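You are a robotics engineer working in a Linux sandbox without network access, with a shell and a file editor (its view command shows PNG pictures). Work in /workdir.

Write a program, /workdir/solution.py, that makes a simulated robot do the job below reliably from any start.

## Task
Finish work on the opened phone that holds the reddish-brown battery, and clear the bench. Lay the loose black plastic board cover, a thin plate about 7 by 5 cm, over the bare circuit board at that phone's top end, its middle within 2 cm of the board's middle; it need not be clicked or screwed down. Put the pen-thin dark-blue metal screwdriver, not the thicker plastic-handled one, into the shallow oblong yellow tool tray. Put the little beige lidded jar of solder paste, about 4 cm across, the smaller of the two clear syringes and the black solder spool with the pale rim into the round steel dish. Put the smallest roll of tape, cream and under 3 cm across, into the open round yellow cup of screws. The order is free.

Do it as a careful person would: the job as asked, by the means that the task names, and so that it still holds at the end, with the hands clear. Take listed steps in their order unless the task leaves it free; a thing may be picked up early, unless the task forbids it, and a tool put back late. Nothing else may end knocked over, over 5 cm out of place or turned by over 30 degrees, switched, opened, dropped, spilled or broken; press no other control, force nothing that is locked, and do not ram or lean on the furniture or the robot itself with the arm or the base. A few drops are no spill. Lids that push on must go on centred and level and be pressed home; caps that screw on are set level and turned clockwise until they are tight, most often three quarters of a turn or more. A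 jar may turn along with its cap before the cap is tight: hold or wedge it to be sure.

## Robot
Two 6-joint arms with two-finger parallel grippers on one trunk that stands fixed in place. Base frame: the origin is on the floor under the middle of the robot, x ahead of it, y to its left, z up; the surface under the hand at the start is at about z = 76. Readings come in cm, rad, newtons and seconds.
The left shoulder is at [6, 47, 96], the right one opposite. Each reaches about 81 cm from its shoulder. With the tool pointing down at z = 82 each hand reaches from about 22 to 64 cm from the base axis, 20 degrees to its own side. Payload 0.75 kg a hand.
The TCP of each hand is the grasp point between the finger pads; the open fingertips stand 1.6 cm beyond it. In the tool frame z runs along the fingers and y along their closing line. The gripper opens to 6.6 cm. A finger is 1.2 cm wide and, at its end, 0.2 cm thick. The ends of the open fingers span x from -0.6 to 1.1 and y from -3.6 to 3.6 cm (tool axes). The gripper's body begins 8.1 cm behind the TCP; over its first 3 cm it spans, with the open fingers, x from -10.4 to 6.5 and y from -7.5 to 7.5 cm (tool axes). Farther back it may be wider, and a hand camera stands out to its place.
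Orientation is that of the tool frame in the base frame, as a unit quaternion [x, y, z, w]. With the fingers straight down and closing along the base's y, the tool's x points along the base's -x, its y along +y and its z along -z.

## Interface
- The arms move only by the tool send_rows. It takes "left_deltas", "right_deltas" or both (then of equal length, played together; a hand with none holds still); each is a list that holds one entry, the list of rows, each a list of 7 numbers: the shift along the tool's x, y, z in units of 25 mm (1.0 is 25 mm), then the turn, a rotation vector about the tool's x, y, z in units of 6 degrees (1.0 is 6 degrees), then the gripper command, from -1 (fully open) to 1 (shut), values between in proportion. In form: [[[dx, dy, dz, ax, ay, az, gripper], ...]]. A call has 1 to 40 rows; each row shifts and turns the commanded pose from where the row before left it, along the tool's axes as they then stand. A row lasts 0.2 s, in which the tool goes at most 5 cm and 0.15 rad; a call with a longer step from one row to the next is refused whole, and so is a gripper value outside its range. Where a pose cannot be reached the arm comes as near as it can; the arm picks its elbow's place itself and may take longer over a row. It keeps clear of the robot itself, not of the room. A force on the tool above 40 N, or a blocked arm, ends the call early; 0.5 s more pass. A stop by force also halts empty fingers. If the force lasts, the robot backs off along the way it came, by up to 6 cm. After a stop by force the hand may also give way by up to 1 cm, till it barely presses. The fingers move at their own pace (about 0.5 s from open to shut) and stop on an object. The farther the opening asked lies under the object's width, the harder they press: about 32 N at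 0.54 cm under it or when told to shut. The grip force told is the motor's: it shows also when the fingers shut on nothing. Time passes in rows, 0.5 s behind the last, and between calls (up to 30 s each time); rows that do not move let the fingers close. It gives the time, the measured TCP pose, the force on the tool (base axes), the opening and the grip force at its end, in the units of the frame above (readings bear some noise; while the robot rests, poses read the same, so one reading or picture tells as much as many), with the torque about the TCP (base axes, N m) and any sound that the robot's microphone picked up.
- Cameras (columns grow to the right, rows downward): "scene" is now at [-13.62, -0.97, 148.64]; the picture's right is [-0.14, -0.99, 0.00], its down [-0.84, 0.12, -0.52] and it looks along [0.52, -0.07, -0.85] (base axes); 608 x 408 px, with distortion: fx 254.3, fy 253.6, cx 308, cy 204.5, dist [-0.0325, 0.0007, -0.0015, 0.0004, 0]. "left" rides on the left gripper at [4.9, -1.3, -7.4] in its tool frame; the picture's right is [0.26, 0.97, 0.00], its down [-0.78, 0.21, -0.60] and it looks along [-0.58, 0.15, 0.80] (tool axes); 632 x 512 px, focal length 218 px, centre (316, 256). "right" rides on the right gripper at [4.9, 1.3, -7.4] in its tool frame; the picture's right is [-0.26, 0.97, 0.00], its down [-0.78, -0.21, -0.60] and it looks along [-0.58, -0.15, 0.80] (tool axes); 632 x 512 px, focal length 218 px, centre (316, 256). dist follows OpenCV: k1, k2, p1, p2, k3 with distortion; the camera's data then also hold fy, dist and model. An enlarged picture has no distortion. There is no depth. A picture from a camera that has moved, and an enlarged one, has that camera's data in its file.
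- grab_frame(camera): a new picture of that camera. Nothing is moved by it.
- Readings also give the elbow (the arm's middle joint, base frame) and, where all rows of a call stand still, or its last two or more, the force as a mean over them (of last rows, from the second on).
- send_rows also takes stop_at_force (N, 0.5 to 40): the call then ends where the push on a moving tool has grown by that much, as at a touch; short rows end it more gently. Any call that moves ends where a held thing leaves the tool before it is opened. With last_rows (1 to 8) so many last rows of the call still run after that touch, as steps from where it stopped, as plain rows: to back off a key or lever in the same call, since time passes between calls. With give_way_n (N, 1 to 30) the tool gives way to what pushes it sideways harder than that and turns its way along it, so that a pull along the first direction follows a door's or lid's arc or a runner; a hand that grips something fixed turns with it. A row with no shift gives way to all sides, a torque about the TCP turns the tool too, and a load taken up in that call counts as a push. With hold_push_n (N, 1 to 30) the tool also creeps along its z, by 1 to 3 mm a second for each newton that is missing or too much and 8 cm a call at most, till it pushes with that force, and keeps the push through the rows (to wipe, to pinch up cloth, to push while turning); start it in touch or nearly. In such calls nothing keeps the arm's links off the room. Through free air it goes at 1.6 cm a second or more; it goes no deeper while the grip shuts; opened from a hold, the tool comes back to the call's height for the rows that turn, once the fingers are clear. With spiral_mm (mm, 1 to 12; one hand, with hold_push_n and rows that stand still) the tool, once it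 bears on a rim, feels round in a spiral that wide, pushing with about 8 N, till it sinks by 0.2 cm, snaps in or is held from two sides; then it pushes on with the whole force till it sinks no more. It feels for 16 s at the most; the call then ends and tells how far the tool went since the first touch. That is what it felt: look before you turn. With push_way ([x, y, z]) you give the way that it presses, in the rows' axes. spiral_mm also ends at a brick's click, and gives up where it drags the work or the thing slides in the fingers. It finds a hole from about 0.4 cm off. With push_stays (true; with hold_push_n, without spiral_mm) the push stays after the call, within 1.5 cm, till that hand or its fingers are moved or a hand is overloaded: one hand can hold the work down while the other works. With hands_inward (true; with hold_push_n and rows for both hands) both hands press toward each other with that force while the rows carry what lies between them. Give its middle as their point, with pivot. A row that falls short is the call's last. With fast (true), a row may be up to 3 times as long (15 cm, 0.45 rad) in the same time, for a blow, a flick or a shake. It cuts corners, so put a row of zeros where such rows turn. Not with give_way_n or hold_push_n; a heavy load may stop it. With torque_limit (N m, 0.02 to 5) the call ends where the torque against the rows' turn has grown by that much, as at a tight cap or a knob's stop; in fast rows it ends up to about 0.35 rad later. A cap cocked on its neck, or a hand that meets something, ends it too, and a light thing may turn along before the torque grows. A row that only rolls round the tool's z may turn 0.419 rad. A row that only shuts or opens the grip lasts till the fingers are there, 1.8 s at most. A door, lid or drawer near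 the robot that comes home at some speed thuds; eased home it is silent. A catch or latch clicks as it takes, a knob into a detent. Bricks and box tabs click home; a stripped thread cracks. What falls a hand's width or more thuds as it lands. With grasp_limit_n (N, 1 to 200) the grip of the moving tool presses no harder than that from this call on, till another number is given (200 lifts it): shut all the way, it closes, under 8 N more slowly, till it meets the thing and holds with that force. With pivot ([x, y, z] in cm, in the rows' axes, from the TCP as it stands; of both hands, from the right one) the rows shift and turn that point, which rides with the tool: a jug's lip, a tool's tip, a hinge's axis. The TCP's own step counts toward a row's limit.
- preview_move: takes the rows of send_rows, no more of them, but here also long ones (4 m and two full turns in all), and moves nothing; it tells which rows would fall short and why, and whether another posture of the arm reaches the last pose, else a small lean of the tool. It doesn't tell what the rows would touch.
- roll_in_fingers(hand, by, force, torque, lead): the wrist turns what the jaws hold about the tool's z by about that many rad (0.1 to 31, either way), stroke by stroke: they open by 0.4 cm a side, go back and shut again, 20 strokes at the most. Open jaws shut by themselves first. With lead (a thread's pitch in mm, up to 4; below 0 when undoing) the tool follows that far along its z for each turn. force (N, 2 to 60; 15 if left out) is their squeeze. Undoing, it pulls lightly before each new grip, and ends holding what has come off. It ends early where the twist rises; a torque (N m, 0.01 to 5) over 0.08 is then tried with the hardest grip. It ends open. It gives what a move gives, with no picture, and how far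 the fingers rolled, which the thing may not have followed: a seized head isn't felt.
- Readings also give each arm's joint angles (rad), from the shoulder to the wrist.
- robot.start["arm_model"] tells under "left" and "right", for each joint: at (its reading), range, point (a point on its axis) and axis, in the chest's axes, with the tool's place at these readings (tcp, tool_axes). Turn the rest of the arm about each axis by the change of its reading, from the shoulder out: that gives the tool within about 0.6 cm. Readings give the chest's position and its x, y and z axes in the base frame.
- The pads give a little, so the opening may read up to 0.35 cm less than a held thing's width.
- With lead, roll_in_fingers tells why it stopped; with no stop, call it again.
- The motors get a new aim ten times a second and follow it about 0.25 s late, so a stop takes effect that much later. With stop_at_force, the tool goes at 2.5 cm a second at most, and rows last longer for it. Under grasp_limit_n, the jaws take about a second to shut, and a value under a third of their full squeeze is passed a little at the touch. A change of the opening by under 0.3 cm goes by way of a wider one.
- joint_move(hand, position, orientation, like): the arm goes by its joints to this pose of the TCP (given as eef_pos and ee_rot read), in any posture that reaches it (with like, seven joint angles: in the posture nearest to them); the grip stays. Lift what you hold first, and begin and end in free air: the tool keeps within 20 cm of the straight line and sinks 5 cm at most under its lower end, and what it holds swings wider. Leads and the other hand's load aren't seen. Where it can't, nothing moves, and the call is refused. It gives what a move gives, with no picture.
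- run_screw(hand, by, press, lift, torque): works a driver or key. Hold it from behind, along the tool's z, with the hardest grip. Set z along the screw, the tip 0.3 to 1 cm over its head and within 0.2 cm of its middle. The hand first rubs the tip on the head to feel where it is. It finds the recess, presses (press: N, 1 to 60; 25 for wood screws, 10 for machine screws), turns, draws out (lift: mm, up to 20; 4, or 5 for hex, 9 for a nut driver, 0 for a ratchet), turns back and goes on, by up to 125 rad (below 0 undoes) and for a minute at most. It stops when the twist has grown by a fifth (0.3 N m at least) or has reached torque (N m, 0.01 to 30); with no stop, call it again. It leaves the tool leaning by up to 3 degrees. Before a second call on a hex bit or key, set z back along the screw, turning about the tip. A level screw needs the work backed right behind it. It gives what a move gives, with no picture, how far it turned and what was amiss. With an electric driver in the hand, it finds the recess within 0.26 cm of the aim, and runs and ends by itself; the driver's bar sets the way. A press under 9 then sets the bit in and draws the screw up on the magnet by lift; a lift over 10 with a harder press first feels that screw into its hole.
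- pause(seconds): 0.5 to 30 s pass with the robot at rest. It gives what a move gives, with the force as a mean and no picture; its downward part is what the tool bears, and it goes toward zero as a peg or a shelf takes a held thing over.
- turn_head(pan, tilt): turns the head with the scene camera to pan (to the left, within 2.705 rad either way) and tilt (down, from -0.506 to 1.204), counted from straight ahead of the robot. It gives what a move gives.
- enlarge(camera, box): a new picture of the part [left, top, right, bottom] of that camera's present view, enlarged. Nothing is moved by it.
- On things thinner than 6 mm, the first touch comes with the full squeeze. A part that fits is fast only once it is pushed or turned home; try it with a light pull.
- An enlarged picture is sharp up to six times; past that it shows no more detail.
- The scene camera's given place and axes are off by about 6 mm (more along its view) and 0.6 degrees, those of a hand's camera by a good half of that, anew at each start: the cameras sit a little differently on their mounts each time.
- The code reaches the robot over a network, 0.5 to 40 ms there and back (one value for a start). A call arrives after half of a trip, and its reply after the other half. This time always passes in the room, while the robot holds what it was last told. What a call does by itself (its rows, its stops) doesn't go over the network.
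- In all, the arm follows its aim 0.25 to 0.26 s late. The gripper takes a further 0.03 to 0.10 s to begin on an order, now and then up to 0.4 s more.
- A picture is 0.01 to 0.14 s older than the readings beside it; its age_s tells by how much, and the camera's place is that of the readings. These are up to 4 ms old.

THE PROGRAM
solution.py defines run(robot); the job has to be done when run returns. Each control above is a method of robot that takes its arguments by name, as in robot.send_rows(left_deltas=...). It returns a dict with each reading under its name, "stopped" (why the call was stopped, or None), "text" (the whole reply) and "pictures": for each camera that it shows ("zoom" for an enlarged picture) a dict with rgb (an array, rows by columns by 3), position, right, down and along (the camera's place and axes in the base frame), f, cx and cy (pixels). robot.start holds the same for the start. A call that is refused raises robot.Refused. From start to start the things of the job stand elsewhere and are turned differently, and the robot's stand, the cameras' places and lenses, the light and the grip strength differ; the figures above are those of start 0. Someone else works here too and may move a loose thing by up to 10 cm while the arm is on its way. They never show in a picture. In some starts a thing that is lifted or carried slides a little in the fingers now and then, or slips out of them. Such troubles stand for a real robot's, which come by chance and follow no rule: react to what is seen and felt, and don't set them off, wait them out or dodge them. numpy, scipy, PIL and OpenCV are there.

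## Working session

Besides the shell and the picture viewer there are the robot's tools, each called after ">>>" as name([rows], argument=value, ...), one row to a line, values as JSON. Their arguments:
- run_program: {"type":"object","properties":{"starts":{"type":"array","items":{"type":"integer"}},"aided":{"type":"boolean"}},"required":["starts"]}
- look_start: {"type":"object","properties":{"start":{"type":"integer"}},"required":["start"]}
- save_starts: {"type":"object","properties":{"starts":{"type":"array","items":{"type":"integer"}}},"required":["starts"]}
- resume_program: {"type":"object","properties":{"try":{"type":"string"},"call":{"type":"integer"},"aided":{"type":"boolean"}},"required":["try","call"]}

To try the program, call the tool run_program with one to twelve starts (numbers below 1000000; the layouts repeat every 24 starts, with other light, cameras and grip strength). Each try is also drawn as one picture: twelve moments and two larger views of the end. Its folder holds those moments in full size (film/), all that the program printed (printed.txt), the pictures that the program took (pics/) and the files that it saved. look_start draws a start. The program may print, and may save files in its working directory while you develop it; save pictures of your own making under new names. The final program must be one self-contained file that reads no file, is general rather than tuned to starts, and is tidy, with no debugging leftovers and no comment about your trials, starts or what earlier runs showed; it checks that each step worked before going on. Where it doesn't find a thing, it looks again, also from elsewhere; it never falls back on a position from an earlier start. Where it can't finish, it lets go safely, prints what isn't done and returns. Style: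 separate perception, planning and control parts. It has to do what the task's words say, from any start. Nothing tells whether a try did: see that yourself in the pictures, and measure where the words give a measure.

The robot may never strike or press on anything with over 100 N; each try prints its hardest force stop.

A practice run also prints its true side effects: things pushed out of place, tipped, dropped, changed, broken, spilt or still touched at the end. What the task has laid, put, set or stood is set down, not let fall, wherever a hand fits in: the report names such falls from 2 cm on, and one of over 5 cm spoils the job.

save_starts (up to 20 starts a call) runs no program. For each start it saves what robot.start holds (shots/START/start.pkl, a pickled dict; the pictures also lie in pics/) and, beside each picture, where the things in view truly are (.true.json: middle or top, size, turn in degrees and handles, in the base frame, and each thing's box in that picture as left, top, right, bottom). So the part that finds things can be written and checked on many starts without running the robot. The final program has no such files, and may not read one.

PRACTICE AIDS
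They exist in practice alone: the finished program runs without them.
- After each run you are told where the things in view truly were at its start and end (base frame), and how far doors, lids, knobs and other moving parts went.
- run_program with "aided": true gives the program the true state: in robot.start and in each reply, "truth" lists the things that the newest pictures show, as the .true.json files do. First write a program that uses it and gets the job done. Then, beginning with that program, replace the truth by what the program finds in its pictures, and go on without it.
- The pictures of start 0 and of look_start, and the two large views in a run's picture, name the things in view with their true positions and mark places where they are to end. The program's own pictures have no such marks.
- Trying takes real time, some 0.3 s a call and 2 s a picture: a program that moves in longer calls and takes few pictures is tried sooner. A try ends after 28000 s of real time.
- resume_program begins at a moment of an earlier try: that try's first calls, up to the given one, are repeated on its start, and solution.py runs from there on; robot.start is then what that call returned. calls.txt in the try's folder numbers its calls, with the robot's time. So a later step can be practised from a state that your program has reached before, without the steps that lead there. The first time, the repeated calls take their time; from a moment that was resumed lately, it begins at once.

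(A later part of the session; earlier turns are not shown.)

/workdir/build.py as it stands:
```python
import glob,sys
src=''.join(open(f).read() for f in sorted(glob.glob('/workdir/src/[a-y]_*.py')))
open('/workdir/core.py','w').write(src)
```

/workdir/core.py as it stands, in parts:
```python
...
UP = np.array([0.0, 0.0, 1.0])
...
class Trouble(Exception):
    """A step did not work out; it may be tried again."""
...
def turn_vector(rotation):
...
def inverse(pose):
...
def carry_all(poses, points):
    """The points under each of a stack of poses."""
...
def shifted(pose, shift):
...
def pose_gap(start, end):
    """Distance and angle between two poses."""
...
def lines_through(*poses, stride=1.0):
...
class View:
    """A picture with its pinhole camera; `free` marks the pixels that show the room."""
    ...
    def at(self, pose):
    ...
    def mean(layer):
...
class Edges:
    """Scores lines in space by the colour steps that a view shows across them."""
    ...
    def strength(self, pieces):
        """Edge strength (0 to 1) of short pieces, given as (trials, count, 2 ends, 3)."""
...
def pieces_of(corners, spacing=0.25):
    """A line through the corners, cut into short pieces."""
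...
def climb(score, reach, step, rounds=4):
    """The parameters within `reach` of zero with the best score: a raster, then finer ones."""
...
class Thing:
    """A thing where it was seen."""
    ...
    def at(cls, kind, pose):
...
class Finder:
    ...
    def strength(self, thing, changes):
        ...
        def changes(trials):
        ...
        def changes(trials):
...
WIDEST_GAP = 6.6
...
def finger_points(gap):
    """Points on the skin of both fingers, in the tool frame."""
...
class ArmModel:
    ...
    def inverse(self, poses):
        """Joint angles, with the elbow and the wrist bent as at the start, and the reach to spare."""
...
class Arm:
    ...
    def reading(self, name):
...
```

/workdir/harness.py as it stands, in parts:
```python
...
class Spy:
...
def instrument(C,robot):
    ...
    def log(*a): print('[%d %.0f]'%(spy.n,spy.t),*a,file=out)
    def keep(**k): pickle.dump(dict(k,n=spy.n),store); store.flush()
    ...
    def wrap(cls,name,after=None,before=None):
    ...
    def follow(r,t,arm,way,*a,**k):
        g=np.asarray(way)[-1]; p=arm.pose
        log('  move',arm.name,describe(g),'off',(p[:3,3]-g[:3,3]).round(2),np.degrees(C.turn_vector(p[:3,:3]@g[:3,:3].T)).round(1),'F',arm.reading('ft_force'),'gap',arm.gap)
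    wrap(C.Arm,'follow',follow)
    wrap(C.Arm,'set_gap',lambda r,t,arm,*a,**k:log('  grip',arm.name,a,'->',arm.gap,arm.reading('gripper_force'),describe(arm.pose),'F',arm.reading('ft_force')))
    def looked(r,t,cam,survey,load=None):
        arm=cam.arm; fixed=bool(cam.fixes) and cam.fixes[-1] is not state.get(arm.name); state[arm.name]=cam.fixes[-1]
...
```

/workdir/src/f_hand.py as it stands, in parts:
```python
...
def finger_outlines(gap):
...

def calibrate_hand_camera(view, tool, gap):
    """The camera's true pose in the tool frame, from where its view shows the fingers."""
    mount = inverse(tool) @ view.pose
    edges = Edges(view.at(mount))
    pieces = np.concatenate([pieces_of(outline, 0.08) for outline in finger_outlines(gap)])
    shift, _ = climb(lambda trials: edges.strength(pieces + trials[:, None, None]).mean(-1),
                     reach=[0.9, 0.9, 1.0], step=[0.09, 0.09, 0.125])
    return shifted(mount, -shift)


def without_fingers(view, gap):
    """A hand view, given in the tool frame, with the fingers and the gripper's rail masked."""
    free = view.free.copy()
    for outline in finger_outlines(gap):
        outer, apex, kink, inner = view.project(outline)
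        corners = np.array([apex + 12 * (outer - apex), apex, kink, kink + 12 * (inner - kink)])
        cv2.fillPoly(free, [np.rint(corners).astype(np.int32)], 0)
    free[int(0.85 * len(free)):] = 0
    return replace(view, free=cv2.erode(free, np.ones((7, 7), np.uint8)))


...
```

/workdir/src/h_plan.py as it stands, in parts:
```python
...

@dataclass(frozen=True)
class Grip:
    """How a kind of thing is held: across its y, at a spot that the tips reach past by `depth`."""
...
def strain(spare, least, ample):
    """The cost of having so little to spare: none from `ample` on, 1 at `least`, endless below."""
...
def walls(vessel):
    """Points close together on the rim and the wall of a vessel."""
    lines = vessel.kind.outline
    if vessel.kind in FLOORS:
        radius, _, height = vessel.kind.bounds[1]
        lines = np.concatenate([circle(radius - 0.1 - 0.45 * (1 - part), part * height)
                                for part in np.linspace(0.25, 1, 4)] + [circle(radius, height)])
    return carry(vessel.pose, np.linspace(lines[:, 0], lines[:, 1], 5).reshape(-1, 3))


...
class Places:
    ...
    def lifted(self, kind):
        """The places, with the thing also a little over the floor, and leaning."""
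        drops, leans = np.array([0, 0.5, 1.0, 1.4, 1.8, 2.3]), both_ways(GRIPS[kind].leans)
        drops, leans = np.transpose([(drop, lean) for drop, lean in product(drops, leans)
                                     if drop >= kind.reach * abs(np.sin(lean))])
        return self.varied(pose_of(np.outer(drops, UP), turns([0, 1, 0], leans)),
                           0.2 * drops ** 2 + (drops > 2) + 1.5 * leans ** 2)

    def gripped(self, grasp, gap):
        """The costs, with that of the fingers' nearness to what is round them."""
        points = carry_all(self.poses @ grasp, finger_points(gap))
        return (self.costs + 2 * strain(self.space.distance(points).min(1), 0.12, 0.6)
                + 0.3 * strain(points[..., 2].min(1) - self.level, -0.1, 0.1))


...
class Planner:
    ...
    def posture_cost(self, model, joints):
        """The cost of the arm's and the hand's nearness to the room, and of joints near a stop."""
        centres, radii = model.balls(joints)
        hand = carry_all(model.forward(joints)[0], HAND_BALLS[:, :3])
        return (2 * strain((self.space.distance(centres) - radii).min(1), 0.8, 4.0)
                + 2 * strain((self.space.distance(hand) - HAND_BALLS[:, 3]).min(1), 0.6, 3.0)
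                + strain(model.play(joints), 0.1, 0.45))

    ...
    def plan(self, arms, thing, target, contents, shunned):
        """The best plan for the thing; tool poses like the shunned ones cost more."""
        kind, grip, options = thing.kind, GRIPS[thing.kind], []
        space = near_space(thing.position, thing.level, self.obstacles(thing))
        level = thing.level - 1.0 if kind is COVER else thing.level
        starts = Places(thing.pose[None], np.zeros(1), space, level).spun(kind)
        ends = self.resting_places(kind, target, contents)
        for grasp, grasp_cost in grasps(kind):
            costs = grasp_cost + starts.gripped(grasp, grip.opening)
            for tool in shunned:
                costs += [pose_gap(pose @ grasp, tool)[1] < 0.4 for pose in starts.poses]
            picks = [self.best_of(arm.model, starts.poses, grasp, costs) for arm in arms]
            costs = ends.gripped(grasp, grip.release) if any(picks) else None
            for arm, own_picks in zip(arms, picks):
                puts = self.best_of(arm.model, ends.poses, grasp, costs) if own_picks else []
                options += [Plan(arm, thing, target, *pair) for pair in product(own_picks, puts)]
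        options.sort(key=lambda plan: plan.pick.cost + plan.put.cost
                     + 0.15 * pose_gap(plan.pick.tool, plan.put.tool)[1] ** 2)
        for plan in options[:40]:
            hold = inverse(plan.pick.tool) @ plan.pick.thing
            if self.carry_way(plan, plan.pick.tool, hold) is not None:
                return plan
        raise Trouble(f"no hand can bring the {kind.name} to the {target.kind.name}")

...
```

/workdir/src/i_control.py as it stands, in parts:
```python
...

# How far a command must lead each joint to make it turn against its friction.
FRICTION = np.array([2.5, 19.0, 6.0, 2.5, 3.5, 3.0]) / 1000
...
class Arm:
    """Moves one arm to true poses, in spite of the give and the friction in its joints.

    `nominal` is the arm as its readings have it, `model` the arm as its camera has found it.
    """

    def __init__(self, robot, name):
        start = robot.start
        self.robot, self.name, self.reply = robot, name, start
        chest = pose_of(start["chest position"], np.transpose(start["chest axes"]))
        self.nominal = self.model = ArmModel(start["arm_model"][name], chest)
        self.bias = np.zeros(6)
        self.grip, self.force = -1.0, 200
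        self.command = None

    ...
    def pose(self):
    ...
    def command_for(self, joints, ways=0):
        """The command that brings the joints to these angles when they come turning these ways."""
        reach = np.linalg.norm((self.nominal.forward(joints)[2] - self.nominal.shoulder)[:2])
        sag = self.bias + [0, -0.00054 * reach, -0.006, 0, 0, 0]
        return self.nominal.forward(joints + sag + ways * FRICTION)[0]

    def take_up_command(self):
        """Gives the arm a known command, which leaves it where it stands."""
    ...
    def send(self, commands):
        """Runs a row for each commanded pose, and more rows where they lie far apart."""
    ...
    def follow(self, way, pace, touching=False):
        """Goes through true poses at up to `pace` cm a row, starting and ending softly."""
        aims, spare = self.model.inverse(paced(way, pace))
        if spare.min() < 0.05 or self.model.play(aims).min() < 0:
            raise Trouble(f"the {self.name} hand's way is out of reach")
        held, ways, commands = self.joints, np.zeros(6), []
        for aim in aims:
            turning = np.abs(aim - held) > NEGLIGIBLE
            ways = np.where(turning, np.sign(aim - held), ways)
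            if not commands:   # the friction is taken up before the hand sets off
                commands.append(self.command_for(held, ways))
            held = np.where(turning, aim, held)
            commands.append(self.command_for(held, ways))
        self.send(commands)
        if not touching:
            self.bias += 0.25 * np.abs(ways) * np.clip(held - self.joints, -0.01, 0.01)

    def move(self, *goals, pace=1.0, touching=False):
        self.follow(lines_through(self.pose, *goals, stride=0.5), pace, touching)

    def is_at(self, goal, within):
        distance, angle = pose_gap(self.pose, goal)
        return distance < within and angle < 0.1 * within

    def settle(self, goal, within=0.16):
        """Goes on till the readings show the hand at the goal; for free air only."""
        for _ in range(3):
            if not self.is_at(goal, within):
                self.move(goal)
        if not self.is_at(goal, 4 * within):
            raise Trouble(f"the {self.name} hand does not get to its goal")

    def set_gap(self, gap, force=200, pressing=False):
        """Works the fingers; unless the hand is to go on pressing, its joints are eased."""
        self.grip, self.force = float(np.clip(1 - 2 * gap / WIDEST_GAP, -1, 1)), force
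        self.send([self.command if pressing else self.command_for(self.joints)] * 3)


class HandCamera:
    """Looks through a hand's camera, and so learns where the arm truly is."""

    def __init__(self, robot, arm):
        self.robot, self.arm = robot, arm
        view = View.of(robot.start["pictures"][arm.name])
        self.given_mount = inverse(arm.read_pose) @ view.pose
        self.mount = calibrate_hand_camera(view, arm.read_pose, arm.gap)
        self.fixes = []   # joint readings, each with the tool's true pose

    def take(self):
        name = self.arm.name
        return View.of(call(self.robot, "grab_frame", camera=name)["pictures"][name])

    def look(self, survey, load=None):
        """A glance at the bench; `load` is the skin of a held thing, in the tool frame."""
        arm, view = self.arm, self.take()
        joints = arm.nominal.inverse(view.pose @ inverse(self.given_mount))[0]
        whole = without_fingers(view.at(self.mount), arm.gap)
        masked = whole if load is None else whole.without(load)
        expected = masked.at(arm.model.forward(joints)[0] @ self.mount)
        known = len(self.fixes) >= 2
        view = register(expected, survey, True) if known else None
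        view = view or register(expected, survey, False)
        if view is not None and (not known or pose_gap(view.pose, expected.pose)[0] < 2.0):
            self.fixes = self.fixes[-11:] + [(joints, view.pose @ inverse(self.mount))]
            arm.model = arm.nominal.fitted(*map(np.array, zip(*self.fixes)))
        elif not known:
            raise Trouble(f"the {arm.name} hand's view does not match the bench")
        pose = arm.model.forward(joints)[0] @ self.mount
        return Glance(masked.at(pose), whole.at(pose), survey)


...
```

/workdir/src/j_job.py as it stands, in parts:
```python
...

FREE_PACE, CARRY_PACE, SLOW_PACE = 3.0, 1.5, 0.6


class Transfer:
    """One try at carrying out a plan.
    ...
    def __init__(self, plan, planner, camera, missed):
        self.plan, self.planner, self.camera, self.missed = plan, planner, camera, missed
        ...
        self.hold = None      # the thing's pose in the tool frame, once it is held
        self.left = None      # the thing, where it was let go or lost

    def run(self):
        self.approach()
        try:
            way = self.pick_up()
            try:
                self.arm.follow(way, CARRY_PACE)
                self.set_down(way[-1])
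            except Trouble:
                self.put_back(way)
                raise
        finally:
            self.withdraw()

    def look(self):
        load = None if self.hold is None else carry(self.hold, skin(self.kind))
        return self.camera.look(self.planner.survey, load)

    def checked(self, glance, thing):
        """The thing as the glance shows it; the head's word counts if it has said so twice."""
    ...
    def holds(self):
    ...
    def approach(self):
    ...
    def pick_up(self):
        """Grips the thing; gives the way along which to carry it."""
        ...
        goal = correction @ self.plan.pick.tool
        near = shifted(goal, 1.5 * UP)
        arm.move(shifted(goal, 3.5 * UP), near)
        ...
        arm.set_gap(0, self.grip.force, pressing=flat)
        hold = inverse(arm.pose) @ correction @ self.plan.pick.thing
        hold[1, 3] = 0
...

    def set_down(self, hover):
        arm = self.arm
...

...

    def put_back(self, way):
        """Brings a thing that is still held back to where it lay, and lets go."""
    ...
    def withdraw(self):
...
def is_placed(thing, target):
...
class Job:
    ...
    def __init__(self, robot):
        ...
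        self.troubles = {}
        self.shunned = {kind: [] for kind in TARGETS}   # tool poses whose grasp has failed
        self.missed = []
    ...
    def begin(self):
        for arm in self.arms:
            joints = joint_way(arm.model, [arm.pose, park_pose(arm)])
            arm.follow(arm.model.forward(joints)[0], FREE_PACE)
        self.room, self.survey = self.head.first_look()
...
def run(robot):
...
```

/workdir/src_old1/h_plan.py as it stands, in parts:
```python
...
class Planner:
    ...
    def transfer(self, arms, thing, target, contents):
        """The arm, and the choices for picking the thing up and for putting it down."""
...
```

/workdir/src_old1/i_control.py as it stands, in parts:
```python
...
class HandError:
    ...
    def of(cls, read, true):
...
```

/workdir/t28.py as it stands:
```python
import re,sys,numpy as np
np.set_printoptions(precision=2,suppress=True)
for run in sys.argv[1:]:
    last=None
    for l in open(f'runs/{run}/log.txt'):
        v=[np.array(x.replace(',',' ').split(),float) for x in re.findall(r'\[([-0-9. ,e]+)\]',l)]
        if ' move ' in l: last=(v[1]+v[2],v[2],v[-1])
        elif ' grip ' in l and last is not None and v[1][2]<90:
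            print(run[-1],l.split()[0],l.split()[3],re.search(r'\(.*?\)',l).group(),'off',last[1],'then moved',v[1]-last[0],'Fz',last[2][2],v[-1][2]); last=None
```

```bash
cd /workdir; cat > ed.py <<'E'
class Ed:
    def __init__(s,p): s.p='/workdir/src/'+p if '/' not in p else p; s.s=open(s.p).read()
    def rep(s,a,b,n=1):
        assert s.s.count(a)==n,(a,s.s.count(a)); s.s=s.s.replace(a,b); return s
    def cut(s,a,b,new):
        i=s.s.index(a); j=s.s.index(b,i); s.s=s.s[:i]+new+s.s[j:]; return s
    def __enter__(s): return s
    def __exit__(s,t,*a):
        if t is None: open(s.p,'w').write(s.s)
E
python3 - <<'E'
from ed import Ed
with Ed('f_hand.py') as e:
    e.cut('def calibrate_hand_camera','def without_fingers','''def calibrate_hand_camera(views, gaps):
    """The camera's true pose in the tool frame, from where it shows the fingers at these gaps.

    The views come with the camera's given pose in the tool frame.
    """
    edges = [Edges(view) for view in views]
    outlines = [np.concatenate([pieces_of(one, 0.08) for one in finger_outlines(gap)])
                for gap in gaps]

    def fit(shifts):
        return sum(seen.strength(outline + shifts[:, None, None]).mean(-1)
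                   for seen, outline in zip(edges, outlines))

    shift, _ = climb(fit, reach=[1.1, 1.1, 1.5], step=[0.09, 0.09, 0.125])
    return shifted(views[0].pose, -shift)


''')
with Ed('i_control.py') as e:
    e.rep('''# How far a command must lead each joint to make it turn against its friction.''','''FREE_PACE, CARRY_PACE, SLOW_PACE = 3.0, 1.5, 0.6   # cm a row
# About how far a command must lead each joint to make it turn against its friction.''')
    e.rep('''    `nominal` is the arm as its readings have it, `model` the arm as its camera has found it.
''','''    `nominal` is the arm as its readings have it, `model` the arm as its camera has found it.
    `bias` and `friction` are learnt from where each move in free air leaves the joints.
''')
    e.rep("self.bias = np.zeros(6)","self.bias, self.friction = np.zeros(6), FRICTION")
    e.rep("joints + sag + ways * FRICTION","joints + sag + ways * self.friction")
    e.cut("        if not touching:\n            self.bias +=","class HandCamera",'''        if not touching:
            lack = np.abs(ways) * np.clip(held - self.joints, -0.01, 0.01)
            self.bias = self.bias + 0.35 * lack
            self.friction = np.clip(self.friction + 0.4 * ways * lack, 0.3 * FRICTION, 3 * FRICTION)

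    def move(self, *goals, pace=1.0, touching=False):
        self.follow(lines_through(self.pose, *goals, stride=0.5), pace, touching)

    def is_at(self, goal, within):
        distance, angle = pose_gap(self.pose, goal)
        return distance < within and angle < 0.1 * within

    def line_up(self, goal):
        """Brings the hand straight over the goal, at the height that it has."""
        over = shifted(goal, (self.pose[2, 3] - goal[2, 3]) * UP)
        for _ in range(2):
            if not self.is_at(over, 0.25):
                self.move(over)
        if not self.is_at(over, 0.8):
            raise Trouble(f"the {self.name} hand does not get to its goal")

    def lower(self, goal):
        """Goes down to the goal, where it may touch; gives how far over it the hand has stayed.

        It halts just over the goal, so as to make up for what the joints lack there.
        """
        self.line_up(goal)
        learnt = self.bias, self.friction
        self.move(shifted(goal, 0.7 * UP), pace=SLOW_PACE)
        if self.pose[2, 3] > goal[2, 3] + 1.6:
            self.bias, self.friction = learnt
        else:
            self.move(goal, pace=SLOW_PACE, touching=True)
        return self.pose[2, 3] - goal[2, 3]

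    def ease(self):
        """Takes the strain off the joints, so that the hand stays put when its load changes."""
        self.send([self.command_for(self.joints)])

    def set_gap(self, gap, force=200):
        if self.command is None:
            self.take_up_command()
        self.grip, self.force = float(np.clip(1 - 2 * gap / WIDEST_GAP, -1, 1)), force
        self.send([self.command] * 2)


''')
    e.cut("        view = View.of(robot.start[\"pictures\"][arm.name])","    def take(self)",'''        given = View.of(robot.start["pictures"][arm.name]).pose
        self.mount = self.given_mount = inverse(arm.read_pose) @ given
        self.fixes = []   # joint readings, each with the tool's true pose

''')
    e.rep('''    def look(self, survey, load=None):''','''    def calibrate(self):
        views, gaps = [], []
        for gap in (WIDEST_GAP, 4.6, 2.2):
            self.arm.set_gap(gap)
            views.append(self.take().at(self.given_mount))
            gaps.append(self.arm.gap)
        self.mount = calibrate_hand_camera(views, gaps)

    def look(self, survey, load=None):''')
with Ed('j_job.py') as e:
    e.rep('''FREE_PACE, CARRY_PACE, SLOW_PACE = 3.0, 1.5, 0.6


''','')
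    e.cut("    def run(self):\n        self.approach()","    def look(self)",'''    def run(self):
        self.approach()
        try:
            way = self.pick_up()
            try:
                self.bring_over(way)
                self.set_down()
            except Trouble:
                self.put_back(way)
                raise
        finally:
            self.withdraw()

''')
    e.rep('''        self.left = None      # the thing, where it was let go or lost
''','''        self.left = None      # the thing, where it was let go or lost
        self.aim = plan.pick.tool   # the planned pose that the hand is making for
''')
    e.cut("        near = shifted(goal, 1.5 * UP)","        hold = inverse(arm.pose)",'''        arm.move(shifted(goal, 3.5 * UP), shifted(goal, 1.8 * UP))
        self.checked(self.look(), seen)
        if arm.lower(shifted(goal, -0.15 * flat * UP)) > 0.8:
            raise Trouble(f"the fingers can't get down beside the {self.kind.name}")
        if not flat:   # a flat thing is gripped with the tips pressed on the bench
            arm.ease()
        arm.set_gap(0, self.grip.force)
''')
    e.cut("    def set_down(self, hover):","    def put_back",'''    def bring_over(self, way):
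        """Lifts the thing and carries it over its place, checking the hold after either."""
        for leg in (way[:3], way[2:]):
            self.arm.follow(leg, CARRY_PACE)
            if not self.holds():
                raise Trouble(f"the {self.kind.name} slipped out of the fingers")
            self.aim = self.plan.put.tool

    def set_down(self):
        self.checked(self.look(), self.plan.target)
        if self.arm.lower(shifted(self.plan.put.thing @ inverse(self.hold), 0.1 * UP)) > 1.0:
            raise Trouble(f"the {self.kind.name} can't be lowered to its place")
        self.let_go()

    def let_go(self):
        self.left = Thing.at(self.kind, self.arm.pose @ self.hold)
        self.arm.ease()
        self.hold = None
        self.arm.set_gap(self.grip.release)

''')
    e.rep('''        for arm in self.arms:
            joints = joint_way''','''        for arm in self.arms:
            self.cameras[arm].calibrate()
            joints = joint_way''')
    e.rep('''        finally:
            if transfer.left is None:
                self.shunned[kind].append(plan.pick.tool)
            elif is_placed(transfer.left, target):
''','''        except Trouble:
            self.shunned[kind].append(transfer.aim)
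            raise
        finally:
            if transfer.left is not None and is_placed(transfer.left, target):
''')
    e.rep("# tool poses whose grasp has failed","# tool poses at which a try has failed")
with Ed('h_plan.py') as e:
    e.rep('''            costs = grasp_cost + starts.gripped(grasp, grip.opening)
            for tool in shunned:
                costs += [pose_gap(pose @ grasp, tool)[1] < 0.4 for pose in starts.poses]
''','''            costs = grasp_cost + starts.gripped(grasp, grip.opening, shunned)
''')
    e.rep("costs = ends.gripped(grasp, grip.release) if","costs = ends.gripped(grasp, grip.release, shunned) if")
    e.cut("    def gripped(self, grasp, gap):","@dataclass(frozen=True)\nclass Choice",'''    def gripped(self, grasp, gap, shunned):
        """The costs, with those of the fingers' nearness to things and of shunned tool poses."""
        tools = self.poses @ grasp
        points = carry_all(tools, finger_points(gap))
        costs = (self.costs + 2 * strain(self.space.distance(points).min(1), 0.12, 0.6)
                 + 0.3 * strain(points[..., 2].min(1) - self.level, -0.1, 0.1))
        for gaps in (inverse(tool) @ tools for tool in shunned):
            costs += ((np.linalg.norm(gaps[:, :3, 3], axis=1) < 1.5)
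                      & (np.linalg.norm(turn_vector(gaps[:, :3, :3]), axis=1) < 0.4))
        return costs


''')
    e.rep("[0, 0.5, 1.0, 1.4, 1.8, 2.3]","[0, 0.6, 1.0, 1.4, 1.75, 2.3]")
    e.rep("return (2 * strain((self.space.distance(centres) - radii).min(1), 0.8, 4.0)","return (3 * strain((self.space.distance(centres) - radii).min(1), 0.8, 3.5)")
    e.rep("radius - 0.1 - 0.45 * (1 - part)","radius - 0.1 - (0.3 + 0.05 * radius) * (1 - part)")
E
python3 build.py; (python3 t30.py tape,cover 8 2 > v/o1.txt &  python3 t30.py tape,cover 31 27 > v/o2.txt; wait); cat v/o1.txt v/o2.txt
```

```text
start 8
left no hand can bring the board cover to the opened phone
board cover right (1.12 2.01) 1.2s pick [29.9 -1.  77.5] tilt 10 toward 90, x-heading -89 put [42.7  2.4 78.7] tilt 10 toward 55, x-heading -124 [ 5.1 -0.5  1.2]
       22 finger 3.69 at [46.3  1.  79.7] low 1.00 | arm 16.5 #18 hand 6.6 #6 play 0.17 spare 2.4 q [ 0.93  1.05  0.77  0.01  1.15 -0.03]
small tape roll left (0.26 4.38) 6.9s pick [36.2 -4.6 78. ] tilt 27 toward -35, x-heading 144 put [40.4 18.1 80.7] tilt 45 toward 36, x-heading -144 [0.  0.  2.8]
       28980 finger 0.41 at [38.1 19.4 79.9] low 2.40 | arm 1.4 #8 hand 3.9 #5 play 0.57 spare 16.9 q [ 1.02  0.65  1.73 -0.93  1.08  2.24]
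right no hand can bring the small tape roll to the screw cup
start 2
board cover left (0.48 0.95) 1.2s pick [30.   3.4 77.4] tilt 10 toward 90, x-heading 90 put [42.4  6.9 78.6] tilt 10 toward 55, x-heading 55 [ 5.1 -0.5  1.2]
       22 finger 3.79 at [40.5  9.8 78. ] low 1.02 | arm 3.4 #5 hand 6.1 #9 play 0.31 spare 5.5 q [ 0.9   0.91  1.06 -0.18  1.23 -1.22]
right no hand can bring the board cover to the opened phone
small tape roll left (0.33 2.60) 7.1s pick [36.2  0.4 78. ] tilt 26 toward -24, x-heading 156 put [41.3 23.6 80.2] tilt 39 toward 48, x-heading -132 [0.5 0.5 2.2]
       28980 finger 0.41 at [42.2 21.1 79.5] low 1.89 | arm 1.6 #8 hand 3.0 #5 play 0.63 spare 18.3 q [ 0.88  0.59  1.79 -0.8   1.05  2.24]
right no hand can bring the small tape roll to the screw cup
start 31
board cover left (1.04 3.58) 1.3s pick [29.9 -0.8 77.5] tilt 10 toward 90, x-heading -89 put [42.7  2.5 78.7] tilt 10 toward 55, x-heading -124 [ 5.1 -0.5  1.2]
       22 finger 3.93 at [40.8  4.7 78.6] low 1.00 | arm 2.1 #5 hand 6.4 #6 play 0.13 spare 1.9 q [ 0.94  1.09  0.69 -0.17  1.42  1.93]
board cover right (0.48 2.12) 1.6s pick [29.9 -0.8 77.5] tilt 10 toward 90, x-heading -89 put [42.7  2.5 78.7] tilt 10 toward 55, x-heading -124 [ 5.1 -0.5  1.2]
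       22 finger 3.93 at [40.8  4.7 78.6] low 1.00 | arm 17.7 #18 hand 6.4 #6 play 0.16 spare 2.4 q [ 0.93  1.06  0.76  0.01  1.15 -0.03]
small tape roll left (0.54 4.00) 8.1s pick [35.9 -4.4 78. ] tilt 38 toward -24, x-heading 156 put [40.9 18.8 80.6] tilt 51 toward 36, x-heading -144 [0.5 0.5 2.8]
       28980 finger 0.40 at [38.6 20.1 79.7] low 2.41 | arm 1.6 #8 hand 2.9 #5 play 0.54 spare 16.9 q [ 1.03  0.68  1.73 -1.02  1.13  2.32]
right no hand can bring the small tape roll to the screw cup
start 27
left no hand can bring the board cover to the opened phone
board cover right (0.50 0.74) 1.5s pick [29.9 -5.9 77.5] tilt 10 toward 90, x-heading -89 put [42.6 -2.7 78.7] tilt 10 toward 54, x-heading -125 [ 5.1 -0.5  1.2]
       22 finger 2.69 at [45.6 -4.  78. ] low 1.00 | arm 18.2 #19 hand 3.8 #9 play 0.35 spare 6.5 q [ 0.88  0.87  1.13  0.02  0.97 -0.09]
small tape roll left (1.01 5.21) 5.5s pick [35.5 -9.3 77.7] tilt 26 toward -23, x-heading -23 put [39.9 13.7 80.3] tilt 39 toward 0, x-heading 0 [0.  0.  2.8]
       28980 finger 0.48 at [39.5 11.5 79.7] low 2.51 | arm 0.9 #5 hand 1.5 #0 play 0.37 spare 21.1 q [ 1.    0.53  1.92 -1.15  0.62 -1.19]
small tape roll right (0.13 2.81) 7.9s pick [36.3 -9.6 78.1] tilt 15 toward 12, x-heading -168 put [41.  13.6 80.1] tilt 38 toward 48, x-heading -132 [0.5 0.5 2.2]
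       28980 finger 0.35 at [42.  11.1 79.5] low 1.84 | arm 14.2 #18 hand 2.2 #8 play 0.14 spare 2.8 q [ 1.09  1.08  0.81 -0.28  0.61  0.43]
```

```bash
cd /workdir; python3 - <<'E'
from ed import Ed
with Ed('/workdir/harness.py') as e:
    e.rep("'gap',arm.gap)\n    wrap(C.Arm,'follow',follow)","'gap',arm.gap)\n        keep(what='move',hand=arm.name,cmd=arm.nominal.inverse(arm.command)[0],q=arm.joints,q0=state['q0'],aim=arm.model.inverse(g)[0],bias=arm.bias,fr=arm.friction,touch=a[1:] and a[1],F=arm.reading('ft_force'))\n    wrap(C.Arm,'follow',follow,lambda arm,*a,**k:state.update(q0=arm.joints))\n    wrap(C.HandCamera,'calibrate',lambda r,t,c:log('mount',c.arm.name,(c.mount-c.given_mount)[:3,3],'%.1fs'%t))")
E
cat solution.py; python3 -c "
import core"
```

```text
import sys
sys.path.insert(0,'/workdir')
import harness
def run(robot):
    harness.run(robot)
```

>>> run_program(starts=[7,15,2,0], aided=true)

```text
start 7: the program ran to its end; ended at 493 s after 272 calls; force stops 0; side effects: none; picture: runs/014_start7/film.png
truly, at the start (base frame, cm): board cover middle [30.0, -1.0, 76.1], turned -90.0 degrees; opened phone middle [38.8, 5.8, 76.4], turned -125.0 degrees; solder paste jar middle [26.5, 7.0, 77.4], turned -90.0 degrees; steel dish middle [27.2, -12.6, 77.8], turned -90.0 degrees; precision screwdriver middle [40.2, -4.6, 76.5], turned 68.0 degrees; tool tray middle [41.8, -13.6, 76.7], turned -90.0 degrees; solder spool middle [54.6, -4.1, 77.5], turned -90.0 degrees; small tape roll middle [36.4, -4.7, 76.5], turned -89.0 degrees; screw cup middle [41.2, 18.7, 77.7], turned -90.0 degrees; neckband pod middle [33.1, 26.0, 102.9], turned 138.0 degrees; earbud middle [37.0, 24.8, 104.9], turned -92.0 degrees; lid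 middle [39.2, -20.7, 80.5], turned 75.0 degrees; flux tub middle [39.2, -20.7, 79.4], turned 75.0 degrees; charging cable middle [40.8, 29.0, 104.4]; phone plug middle [45.5, 26.3, 91.8], turned 116.0 degrees; station power switch middle [41.1, -24.5, 79.0], turned to 12.0 degrees (shut 12.0, open -12.0)
truly, at the end (base frame, cm): board cover middle [42.8, 2.2, 76.8], turned -125.0 degrees; opened phone middle [38.8, 5.8, 76.4], turned -125.0 degrees; solder paste jar middle [26.5, 7.0, 77.4], turned -90.0 degrees; steel dish middle [26.5, -12.3, 77.8], turned -89.0 degrees; precision screwdriver middle [41.4, -13.9, 77.2], turned 127.0 degrees; tool tray middle [41.8, -13.6, 76.7], turned -90.0 degrees; small syringe middle [26.5, -14.6, 76.8], turned -104.0 degrees; solder spool middle [25.5, -10.7, 77.9], turned -31.0 degrees; small tape roll middle [41.6, 19.5, 77.1], turned -38.0 degrees; screw cup middle [41.2, 18.7, 77.7], turned -90.0 degrees; neckband pod middle [33.1, 26.0, 102.9], turned 138.0 degrees; earbud middle [37.0, 24.8, 104.9], turned -92.0 degrees; neckband earphones middle [34.2, 25.7, 118.6]; earbud wire middle [36.9, 25.0, 110.2]; neckband pod middle [36.8, 25.0, 117.2], turned -180.0 degrees; iron cord middle [26.2, -26.4, 75.6]
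truly, parts that move: station power switch turns from 12 (shut) to -12 (open) degrees: 12 at the start, 12 to 12 on the way, 12 at the end; right bench drawer slides from 0 (shut) to 277 (open) mm: 0 at the start, 0 to 0 on the way, 0 at the end; syringe plunger slides from 0 (shut) to 25 (open) mm: -0 at the start, -0 to -0 on the way, 0 at the end
Not done: the solder paste jar to the steel dish (no hand can bring the solder paste jar to the steel dish).
[1, 1, 1, 1, 1, 6]

start 15: the program ran to its end; ended at 432 s after 234 calls; force stops 0; side effects: none; picture: runs/014_start15/film.png
truly, at the start (base frame, cm): board cover middle [30.0, 4.0, 76.1], turned -90.0 degrees; opened phone middle [38.8, 10.8, 76.4], turned -125.0 degrees; solder paste jar middle [26.5, 12.0, 77.4], turned -90.0 degrees; steel dish middle [27.8, -5.5, 77.8], turned 170.0 degrees; precision screwdriver middle [40.2, 0.4, 76.5], turned 68.0 degrees; tool tray middle [41.8, -8.6, 76.7], turned -90.0 degrees; small syringe middle [50.8, 0.3, 77.5], turned -88.0 degrees; solder spool middle [54.6, 0.9, 77.5], turned -90.0 degrees; small tape roll middle [36.4, 0.4, 76.5], turned -89.0 degrees; screw cup middle [41.2, 23.7, 77.7], turned -90.0 degrees; neckband pod middle [33.1, 31.1, 102.9], turned 138.0 degrees; earbud middle [37.0, 29.8, 104.9], turned -92.0 degrees; charging cable middle [40.8, 34.0, 104.4]; neckband earphones middle [34.2, 30.7, 118.6]; lid middle [39.2, -15.7, 80.5], turned 75.0 degrees; charging cable middle [47.1, 32.2, 107.0]
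truly, at the end (base frame, cm): board cover middle [42.3, 7.5, 77.0], turned -124.0 degrees; opened phone middle [38.8, 10.8, 76.4], turned -125.0 degrees; solder paste jar middle [25.9, -5.3, 77.8], turned -78.0 degrees; steel dish middle [28.3, -5.3, 77.8], turned 170.0 degrees; precision screwdriver middle [41.7, -8.6, 77.2], turned 127.0 degrees; tool tray middle [41.8, -8.6, 76.7], turned -90.0 degrees; small syringe middle [29.5, -3.3, 76.9], turned -103.0 degrees; solder spool middle [30.2, -6.2, 77.9], turned -177.0 degrees; small tape roll middle [41.6, 23.7, 76.9], turned -15.0 degrees; screw cup middle [41.2, 23.6, 77.7], turned -90.0 degrees; iron cord middle [26.2, -21.3, 75.6]; charging cable middle [40.8, 34.0, 104.4]; soldering iron middle [31.2, -38.4, 78.6], turned -110.0 degrees; phone plug middle [31.2, 29.6, 76.3], turned 2.0 degrees; lid middle [25.9, -5.3, 78.9], turned -78.0 degrees; display glass middle [32.7, -21.9, 76.1], turned -80.0 degrees
truly, parts that move: station power switch turns from 12 (shut) to -12 (open) degrees: 12 at the start, 12 to 12 on the way, 12 at the end; heat dial turns from -110 (shut) to 110 (open) degrees: -110 at the start, -110 to -110 on the way, -110 at the end; syringe plunger slides from 0 (shut) to 25 (open) mm: -0 at the start, -0 to -0 on the way, 0 at the end; phone power key slides from 0 (shut) to 1 (open) mm: -0 at the start, -0 to -0 on the way, -0 at the end
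All six things are in their places.
[1, 1, 1, 1, 1, 1]

start 2: the program ran to its end; ended at 428 s after 232 calls; force stops 0; side effects: none; picture: runs/014_start2/film.png
truly, at the start (base frame, cm): board cover middle [30.0, 4.0, 76.1], turned -90.0 degrees; opened phone middle [38.8, 10.8, 76.4], turned -125.0 degrees; solder paste jar middle [26.5, 12.0, 77.4], turned -90.0 degrees; steel dish middle [27.8, -5.7, 77.8], turned 94.0 degrees; precision screwdriver middle [40.2, 0.4, 76.5], turned 68.0 degrees; tool tray middle [41.8, -8.6, 76.7], turned -90.0 degrees; small syringe middle [50.8, 0.3, 77.5], turned -88.0 degrees; solder spool middle [54.6, 0.9, 77.5], turned -90.0 degrees; small tape roll middle [36.4, 0.3, 76.5], turned -89.0 degrees; screw cup middle [41.2, 23.7, 77.7], turned -90.0 degrees; earbud middle [37.0, 29.8, 104.9], turned -92.0 degrees; neckband pod middle [33.1, 31.0, 102.9], turned 138.0 degrees; earbud wire middle [36.9, 30.0, 110.2]; neckband pod middle [36.8, 30.0, 117.2], turned -180.0 degrees; charging cable middle [40.8, 34.0, 104.4]; neckband earphones middle [34.2, 30.7, 118.6]
truly, at the end (base frame, cm): board cover middle [42.7, 7.5, 76.8], turned -125.0 degrees; opened phone middle [38.8, 10.8, 76.4], turned -125.0 degrees; solder paste jar middle [29.6, -4.3, 77.9], turned -116.0 degrees; steel dish middle [27.6, -5.9, 77.8], turned 94.0 degrees; precision screwdriver middle [41.6, -8.7, 77.2], turned 127.0 degrees; tool tray middle [41.8, -8.6, 76.7], turned -90.0 degrees; small syringe middle [29.4, -7.4, 76.9], turned -51.0 degrees; solder spool middle [25.8, -6.1, 77.9], turned 23.0 degrees; small tape roll middle [41.6, 24.0, 77.1], turned -14.0 degrees; screw cup middle [41.2, 23.7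, 77.7], turned -90.0 degrees; neckband pod middle [33.1, 31.0, 102.9], turned 138.0 degrees; earbud middle [37.0, 29.8, 104.9], turned -92.0 degrees; iron cord middle [26.2, -21.4, 75.6]; charging cable middle [40.8, 34.0, 104.4]; soldering iron middle [31.2, -38.4, 78.6], turned -110.0 degrees; phone plug middle [31.2, 29.6, 76.3], turned 2.0 degrees
truly, parts that move: right bench drawer slides from 0 (shut) to 277 (open) mm: 0 at the start, 0 to 0 on the way, 0 at the end; phone power key slides from 0 (shut) to 1 (open) mm: -0 at the start, -0 to -0 on the way, -0 at the end; syringe plunger slides from 0 (shut) to 25 (open) mm: -0 at the start, -0 to -0 on the way, 0 at the end
All six things are in their places.
[1, 1, 1, 1, 1, 1]

start 0: the program ran to its end; ended at 428 s after 236 calls; force stops 0; side effects: none; picture: runs/014_start0/film.png
truly, at the start (base frame, cm): board cover middle [30.0, 4.0, 76.1], turned -90.0 degrees; opened phone middle [38.8, 10.8, 76.4], turned -125.0 degrees; solder paste jar middle [26.5, 12.0, 77.4], turned -90.0 degrees; steel dish middle [27.8, -6.1, 77.8], turned -167.0 degrees; precision screwdriver middle [40.2, 0.4, 76.5], turned 68.0 degrees; tool tray middle [41.8, -8.6, 76.7], turned -90.0 degrees; solder spool middle [54.6, 0.9, 77.5], turned -90.0 degrees; small tape roll middle [36.4, 0.3, 76.5], turned -89.0 degrees; screw cup middle [41.2, 23.7, 77.7], turned -90.0 degrees; earbud middle [37.0, 29.8, 104.9], turned -92.0 degrees; neckband pod middle [33.1, 31.0, 102.9], turned 138.0 degrees; earbud wire middle [36.9, 30.0, 110.2]; charging cable middle [40.8, 34.0, 104.4]; phone plug middle [45.5, 31.3, 91.8], turned 116.0 degrees; charging cable middle [47.1, 32.2, 107.0]; charging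 cable middle [47.9, 33.1, 104.8]
truly, at the end (base frame, cm): board cover middle [42.5, 7.2, 76.8], turned -125.0 degrees; opened phone middle [38.8, 10.8, 76.4], turned -125.0 degrees; solder paste jar middle [25.3, -5.5, 77.8], turned -18.0 degrees; steel dish middle [27.7, -5.9, 77.8], turned -167.0 degrees; precision screwdriver middle [41.6, -8.7, 77.2], turned 127.0 degrees; tool tray middle [41.8, -8.6, 76.7], turned -90.0 degrees; small syringe middle [29.2, -4.2, 76.9], turned -116.0 degrees; solder spool middle [29.1, -7.0, 77.9], turned 177.0 degrees; small tape roll middle [41.2, 23.7, 76.9], turned -41.0 degrees; screw cup middle [41.2, 23.7, 77.7], turned -90.0 degrees; neckband pod middle [33.1, 31.0, 102.9], turned 138.0 degrees; earbud middle [37.0, 29.8, 104.9], turned -92.0 degrees; neckband earphones middle [34.2, 30.7, 118.6]; earbud wire middle [36.9, 30.0, 110.2]; neckband pod middle [36.8, 30.0, 117.2], turned -180.0 degrees; iron cord middle [26.2, -21.4, 75.6]
truly, parts that move: heat dial turns from -110 (shut) to 110 (open) degrees: -110 at the start, -110 to -110 on the way, -110 at the end; right bench drawer slides from 0 (shut) to 277 (open) mm: 0 at the start, 0 to 0 on the way, 0 at the end; phone power key slides from 0 (shut) to 1 (open) mm: -0 at the start, -0 to -0 on the way, -0 at the end; syringe plunger slides from 0 (shut) to 25 (open) mm: -0 at the start, -0 to -0 on the way, -0 at the end
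All six things are in their places.
[1, 1, 1, 1, 1, 1]
```

```bash
cd /workdir; grep -E "PLAN|TROUBLE|STOPPED|inhand|SOUND" runs/014_start7/log.txt | cut -c1-200 | head -24; awk '/ATTEMPT solder paste jar 1/{p=1} p' runs/014_start7/log.txt | grep -E "found" | head -11 | cut -c1-150; grep -E "mount|TROUBLE|STOPPED|SOUND|PREDICTED" runs/014_start{0,2,15}/log.txt | cut -c1-150;  python3 t31.py 014_start7; python3 t28.py 014_start{7,15,2,0} | awk '{$2="";print}' | cut -c1-100 | grep -v "^xx"
```

```text
[46 47] PLAN board cover right costs 0.48 2.31 pick [29.89 -0.83 77.49] tilt 10.0->90 xh -90.0 put [42.67  2.49 78.69] tilt 10.0->55 xh -125.0 [ 3.89 -3.33  1.2 ] 1.0s
[57 95]   inhand true [ 0.31 -0.25  1.57] expected [ 0.51 -0.    1.57] -125.0 0
[76 113] PLAN screwdriver right costs 0.16 0.10 pick [42.09 -5.4  77.76] tilt 0.6->-22 xh 157.2 put [ 43.13 -12.42  78.51] tilt 0.0->0 xh -143.3 [0.   0.   1.29] 3.4s
[88 160]   inhand true [ 1.96 -0.18  1.34] expected [1.75 0.   1.26] 127.0 0
[107 178] PLAN small tape roll left costs 0.54 3.99 pick [36.01 -4.44 77.96] tilt 39.0->-24 xh 156.0 put [40.89 18.74 80.63] tilt 51.0->36 xh -144.0 [0.5 0.5 2.8] 7.8s
[119 226]   inhand true [0.56 0.01 1.46] expected [ 0.55 -0.    1.43] -29.0 11
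[138 245] PLAN small syringe right costs 0.16 0.36 pick [50.01 -4.86 78.8 ] tilt 21.3->30 xh -177.9 put [ 27.07 -14.56  77.85] tilt 10.0->-106 xh 163.8 [-0.6  -2.1   0.65] 3.0s
[150 288]   inhand true [-0.29 -0.06  1.31] expected [-0.28  0.    1.21] -105.0 24
[169 307] PLAN solder spool right costs 0.63 0.89 pick [54.78 -4.63 79.06] tilt 27.0->60 xh -120.0 put [ 25.97 -10.78  79.21] tilt 27.0->120 xh -60.0 [-1.2   1.8   0.15] 1.5s
[181 346]   inhand true [0.56 0.62 1.52] expected [ 0.82 -0.    1.73] -30.0 0
[200 363] TROUBLE in plan : no hand can bring the solder paste jar to the steel dish
[200 363] TROUBLE in attempt : no hand can bring the solder paste jar to the steel dish
[212 386] TROUBLE in plan : no hand can bring the solder paste jar to the steel dish
[212 386] TROUBLE in attempt : no hand can bring the solder paste jar to the steel dish
[224 408] TROUBLE in plan : no hand can bring the solder paste jar to the steel dish
[224 408] TROUBLE in attempt : no hand can bring the solder paste jar to the steel dish
[236 430] TROUBLE in plan : no hand can bring the solder paste jar to the steel dish
[236 430] TROUBLE in attempt : no hand can bring the solder paste jar to the steel dish
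[248 450] TROUBLE in plan : no hand can bring the solder paste jar to the steel dish
[248 450] TROUBLE in attempt : no hand can bring the solder paste jar to the steel dish
[260 472] TROUBLE in plan : no hand can bring the solder paste jar to the steel dish
[260 472] TROUBLE in attempt : no hand can bring the solder paste jar to the steel dish
[212 386]   found steel dish [ 26.39 -12.22  76.  ] yaw 0.0 pitch 0.0 sc 0.56 [0.56, 0.06, 0.15, 0.12, 0.13]
[212 386]   found screw cup [41.09 18.71 76.  ] yaw 0.0 pitch 0.0 sc 0.26 [0.26, 0.16]
[212 386]   found opened phone [38.7   5.72 76.  ] yaw 324.5 pitch 0.0 sc 0.58 [0.58, 0.37]
[212 386]   found board cover [42.55  2.27 76.7 ] yaw 55.7 pitch 0.0 sc 0.42 [0.42]
[212 386]   found screwdriver [ 41.35 -13.61  77.41] yaw 35.4 pitch -1.1 sc 0.59 [0.59]
[212 386]   found tool tray [ 41.66 -13.53  76.  ] yaw -0.3 pitch 0.0 sc 0.54 [0.54, 0.14]
[212 386]   found small tape roll [41.61 19.49 76.5 ] yaw 0.0 pitch 0.0 sc 0.65 [0.65, 0.33, 0.22, 0.21, 0.19]
[212 386]   found small syringe NONE [0.26, 0.38, 0.26, 0.29, 0.39]
[212 386]   found solder spool [ 26.11 -10.51  76.15] yaw 0.0 pitch 0.0 sc 0.71 [0.71]
[212 386]   found solder paste jar [26.46  7.03 76.  ] yaw 0.0 pitch 0.0 sc 0.52 [0.52, 0.16, 0.16, 0.15, 0.14]
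[224 408]   found steel dish [ 26.38 -12.21  76.  ] yaw 0.0 pitch 0.0 sc 0.57 [0.57, 0.07, 0.15, 0.12, 0.12]
runs/014_start0/log.txt:[7 5] mount left [-0.09  0.1   0.11] 9.3s
runs/014_start0/log.txt:[15 23] mount right [ 0.22 -0.19 -0.58] 10.3s
runs/014_start2/log.txt:[7 5] mount left [-0.16  0.33  0.06] 9.8s
runs/014_start2/log.txt:[15 23] mount right [ 0.18  0.54 -0.22] 9.7s
runs/014_start2/log.txt:[182 354]   look right PREDICTED (176, 102, 91) jump 0.00 0.0 res 0.02 0.2 at [26.38 -5.67 83.66] tilt 38.1->168 xh -11.5 0.2s
runs/014_start2/log.txt:[188 361]   look right PREDICTED (176, 102, 91) jump 0.00 0.0 res 0.02 0.2 at [26.26 -5.82 83.97] tilt 38.4->168 xh -11.9 0.2s
runs/014_start15/log.txt:[7 5] mount left [ 0.36  0.   -0.3 ] 10.2s
runs/014_start15/log.txt:[15 24] mount right [ 0.54 -0.08 -0.36] 10.4s
7 49 {'dish': [27.2, -12.6]}
7 150 {'syringe': ([0.1, -2.1, 5.7], 24, -105.0), 'dish': [27.2, -12.6]}
7 156 {'syringe': ([0.0, -2.3, 0.8], 0, -105.0), 'dish': [27.2, -12.6]}
7 181 {'syringe': ([0.0, -2.3, 0.8], 0, -105.0), ' spool': ([-1.9, 1.7, 6.3], 0, -30.0), 'dish': [27.2, -12.6]}
7 187 {'syringe': ([0.0, -2.3, 0.8], 0, -104.0), ' spool': ([-1.0, 1.6, 1.9], 0, -31.0), 'dish': [26.5, -12.3]}
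{'solder paste jar': [3.1, 3.1, 2.9], 'steel dish': [10.0, 10.0, 3.5], 'solder spool': [5.1, 5.0, 2.9], 'small syringe': [1.7, 5.6, 0.9]}
7  right (0, 12) off [0.06 0. 0.39] then moved [-0.02 0.1 0.01] Fz 12.4 9.0
7  right (5.55,) off [-0.05 -0.23 -0.22] then moved [-0.01 0.02 -0.01] Fz 3.9 -1.2
7  right (0, 15) off [-0.03 0.1 -0.01] then moved [0. 0.08 0.04] Fz 3.2 0.2
7  right (1.4500000000000002,) off [-0.09 -0.13 -0.11] then moved [-0.03 -0.03 0.01] Fz 5.6 -1.6
7  left (0, 10) off [-0.04 0. -0. ] then moved [ 0. -0.03 0.05] Fz 7.6 0.4
7  left (3.21,) off [0.05 0.03 0.02] then moved [ 0.01 -0.01 0.01] Fz 6.4 -1.0
7  right (0, 12) off [-0.03 0.04 -0.02] then moved [ 0. -0.03 0. ] Fz 5.0 0.3
7  right (1.5,) off [0.03 0.13 0.25] then moved [0.03 0.04 0.02] Fz 11.5 0.0
7  right (0, 15) off [-0.03 -0.03 -0.09] then moved [-0.02 0.1 0.09] Fz 5.0 0.2
7  right (4.6,) off [0.11 0.1 0.12] then moved [0. 0.07 0.03] Fz 7.4 -1.5
5  left (0, 12) off [-0.04 0.01 0.41] then moved [-0.11 -0.06 0. ] Fz 11.3 9.9
5  left (5.55,) off [-0.19 0.12 -0.07] then moved [-0.03 -0.02 -0. ] Fz 3.3 -1.0
5  right (0, 15) off [0.06 0.02 0.1 ] then moved [-0.03 -0.1 0.02] Fz 5.4 -0.4
5  right (1.4500000000000002,) off [0.08 0.04 0.21] then moved [-0.05 -0.02 -0.14] Fz 4.8 -1.6
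5  left (0, 10) off [ 0.03 0.03 -0.04] then moved [-0.08 -0.06 0. ] Fz 4.5 -0.3
5  left (3.21,) off [ 0.09 -0.11 0.03] then moved [-0.02 -0.03 -0. ] Fz 5.8 -1.0
5  right (0, 12) off [-0.03 0.12 0.18] then moved [-0.01 -0.04 -0.12] Fz 4.8 -0.9
5  right (1.5,) off [0.02 0.07 0.35] then moved [0. 0.04 0.03] Fz 9.8 -1.7
5  right (0, 15) off [-0.07 0.07 0.17] then moved [0.02 0. 0. ] Fz 5.9 0.1
5  right (4.6,) off [-0.07 0.03 0.17] then moved [0.01 0.03 0.01] Fz 7.1 -1.0
5  left (0, 15) off [-0.05 0.01 -0.01] then moved [-0.01 0.02 -0.02] Fz 6.2 0.2
5  left (3.95,) off [ 0.02 -0.08 0.12] then moved [-0.01 -0.02 0.04] Fz 3.5 -1.5
2  left (0, 12) off [-0.01 -0.15 0.31] then moved [-0.08 -0.04 0. ] Fz 9.7 9.9
2  left (5.55,) off [ 0.03 0.03 -0. ] then moved [-0.03 0.03 -0.02] Fz 3.7 -0.9
2  right (0, 15) off [ 0.04 -0. 0.08] then moved [ 0.04 -0.11 -0.04] Fz 5.2 0.8
2  right (1.4500000000000002,) off [0.01 0.07 0.08] then moved [ 0.01 -0.02 -0.03] Fz 5.0 0.5
2  left (0, 10) off [ 0.04 -0.01 0.1 ] then moved [-0.03 0.03 -0.03] Fz 4.7 0.7
2  left (3.21,) off [ 0. -0.07 -0.02] then moved [ 0. -0.03 -0.03] Fz 4.7 -2.6
2  right (0, 12) off [-0.07 0.2 0.01] then moved [0.01 0.02 0.01] Fz 4.4 0.0
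2  right (1.5,) off [-0.01 0.11 0.66] then moved [-0.01 0.03 0.02] Fz 17.0 0.5
2  right (0, 15) off [-0.28 -0.13 -0.48] then moved [-0.05 0.06 0.01] Fz 5.8 0.2
2  right (4.6,) off [-0. -0.01 0.25] then moved [0. 0.01 0. ] Fz 9.0 -2.0
2  right (0, 15) off [-0.02 -0.01 -0.03] then moved [-0.03 -0.05 -0.1 ] Fz 5.1 -1.0
2  right (3.95,) off [ 0.03 -0.04 0.14] then moved [0.02 0.02 0.01] Fz 8.2 -1.4
0  left (0, 12) off [0.07 0.01 0.33] then moved [ 0.04 -0.18 0.01] Fz 7.5 6.9
0  left (5.55,) off [ 0.02 -0.09 0.15] then moved [-0.01 -0.01 -0.07] Fz 5.4 -3.5
0  right (0, 15) off [0.03 0.01 0.14] then moved [ 0. -0.03 -0.05] Fz 8.7 -0.4
0  right (1.4500000000000002,) off [-0.08 -0.04 -0.12] then moved [0.06 0.05 0.03] Fz 4.2 -2.2
0  left (0, 10) off [ 0.06 -0.12 0.13] then moved [ 0. 0.02 -0.01] Fz 5.2 -0.5
0  left (3.21,) off [-0.08 0.02 -0.05] then moved [-0.04 -0.01 -0.03] Fz 4.3 -3.3
0  right (0, 12) off [0.15 0.15 0.3 ] then moved [0.03 0.05 0.02] Fz 5.3 0.6
0  right (1.5,) off [0.06 0.21 0.3 ] then moved [0.04 0.03 0.02] Fz 9.2 -1.1
0  right (0, 15) off [0.05 0.1 0.4 ] then moved [0.05 0.07 0.22] Fz 6.1 2.0
0  right (4.6,) off [0.03 0.06 0.11] then moved [ 0.02 0.09 -0.01] Fz 7.1 -2.5
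0  right (0, 15) off [ 0.1 -0.08 -0.05] then moved [ 0.02 0.02 -0.04] Fz 4.5 1.0
0  right (3.95,) off [-0.03 -0.15 0.12] then moved [0.01 0.01 0.03] Fz 8.4 -1.0
```

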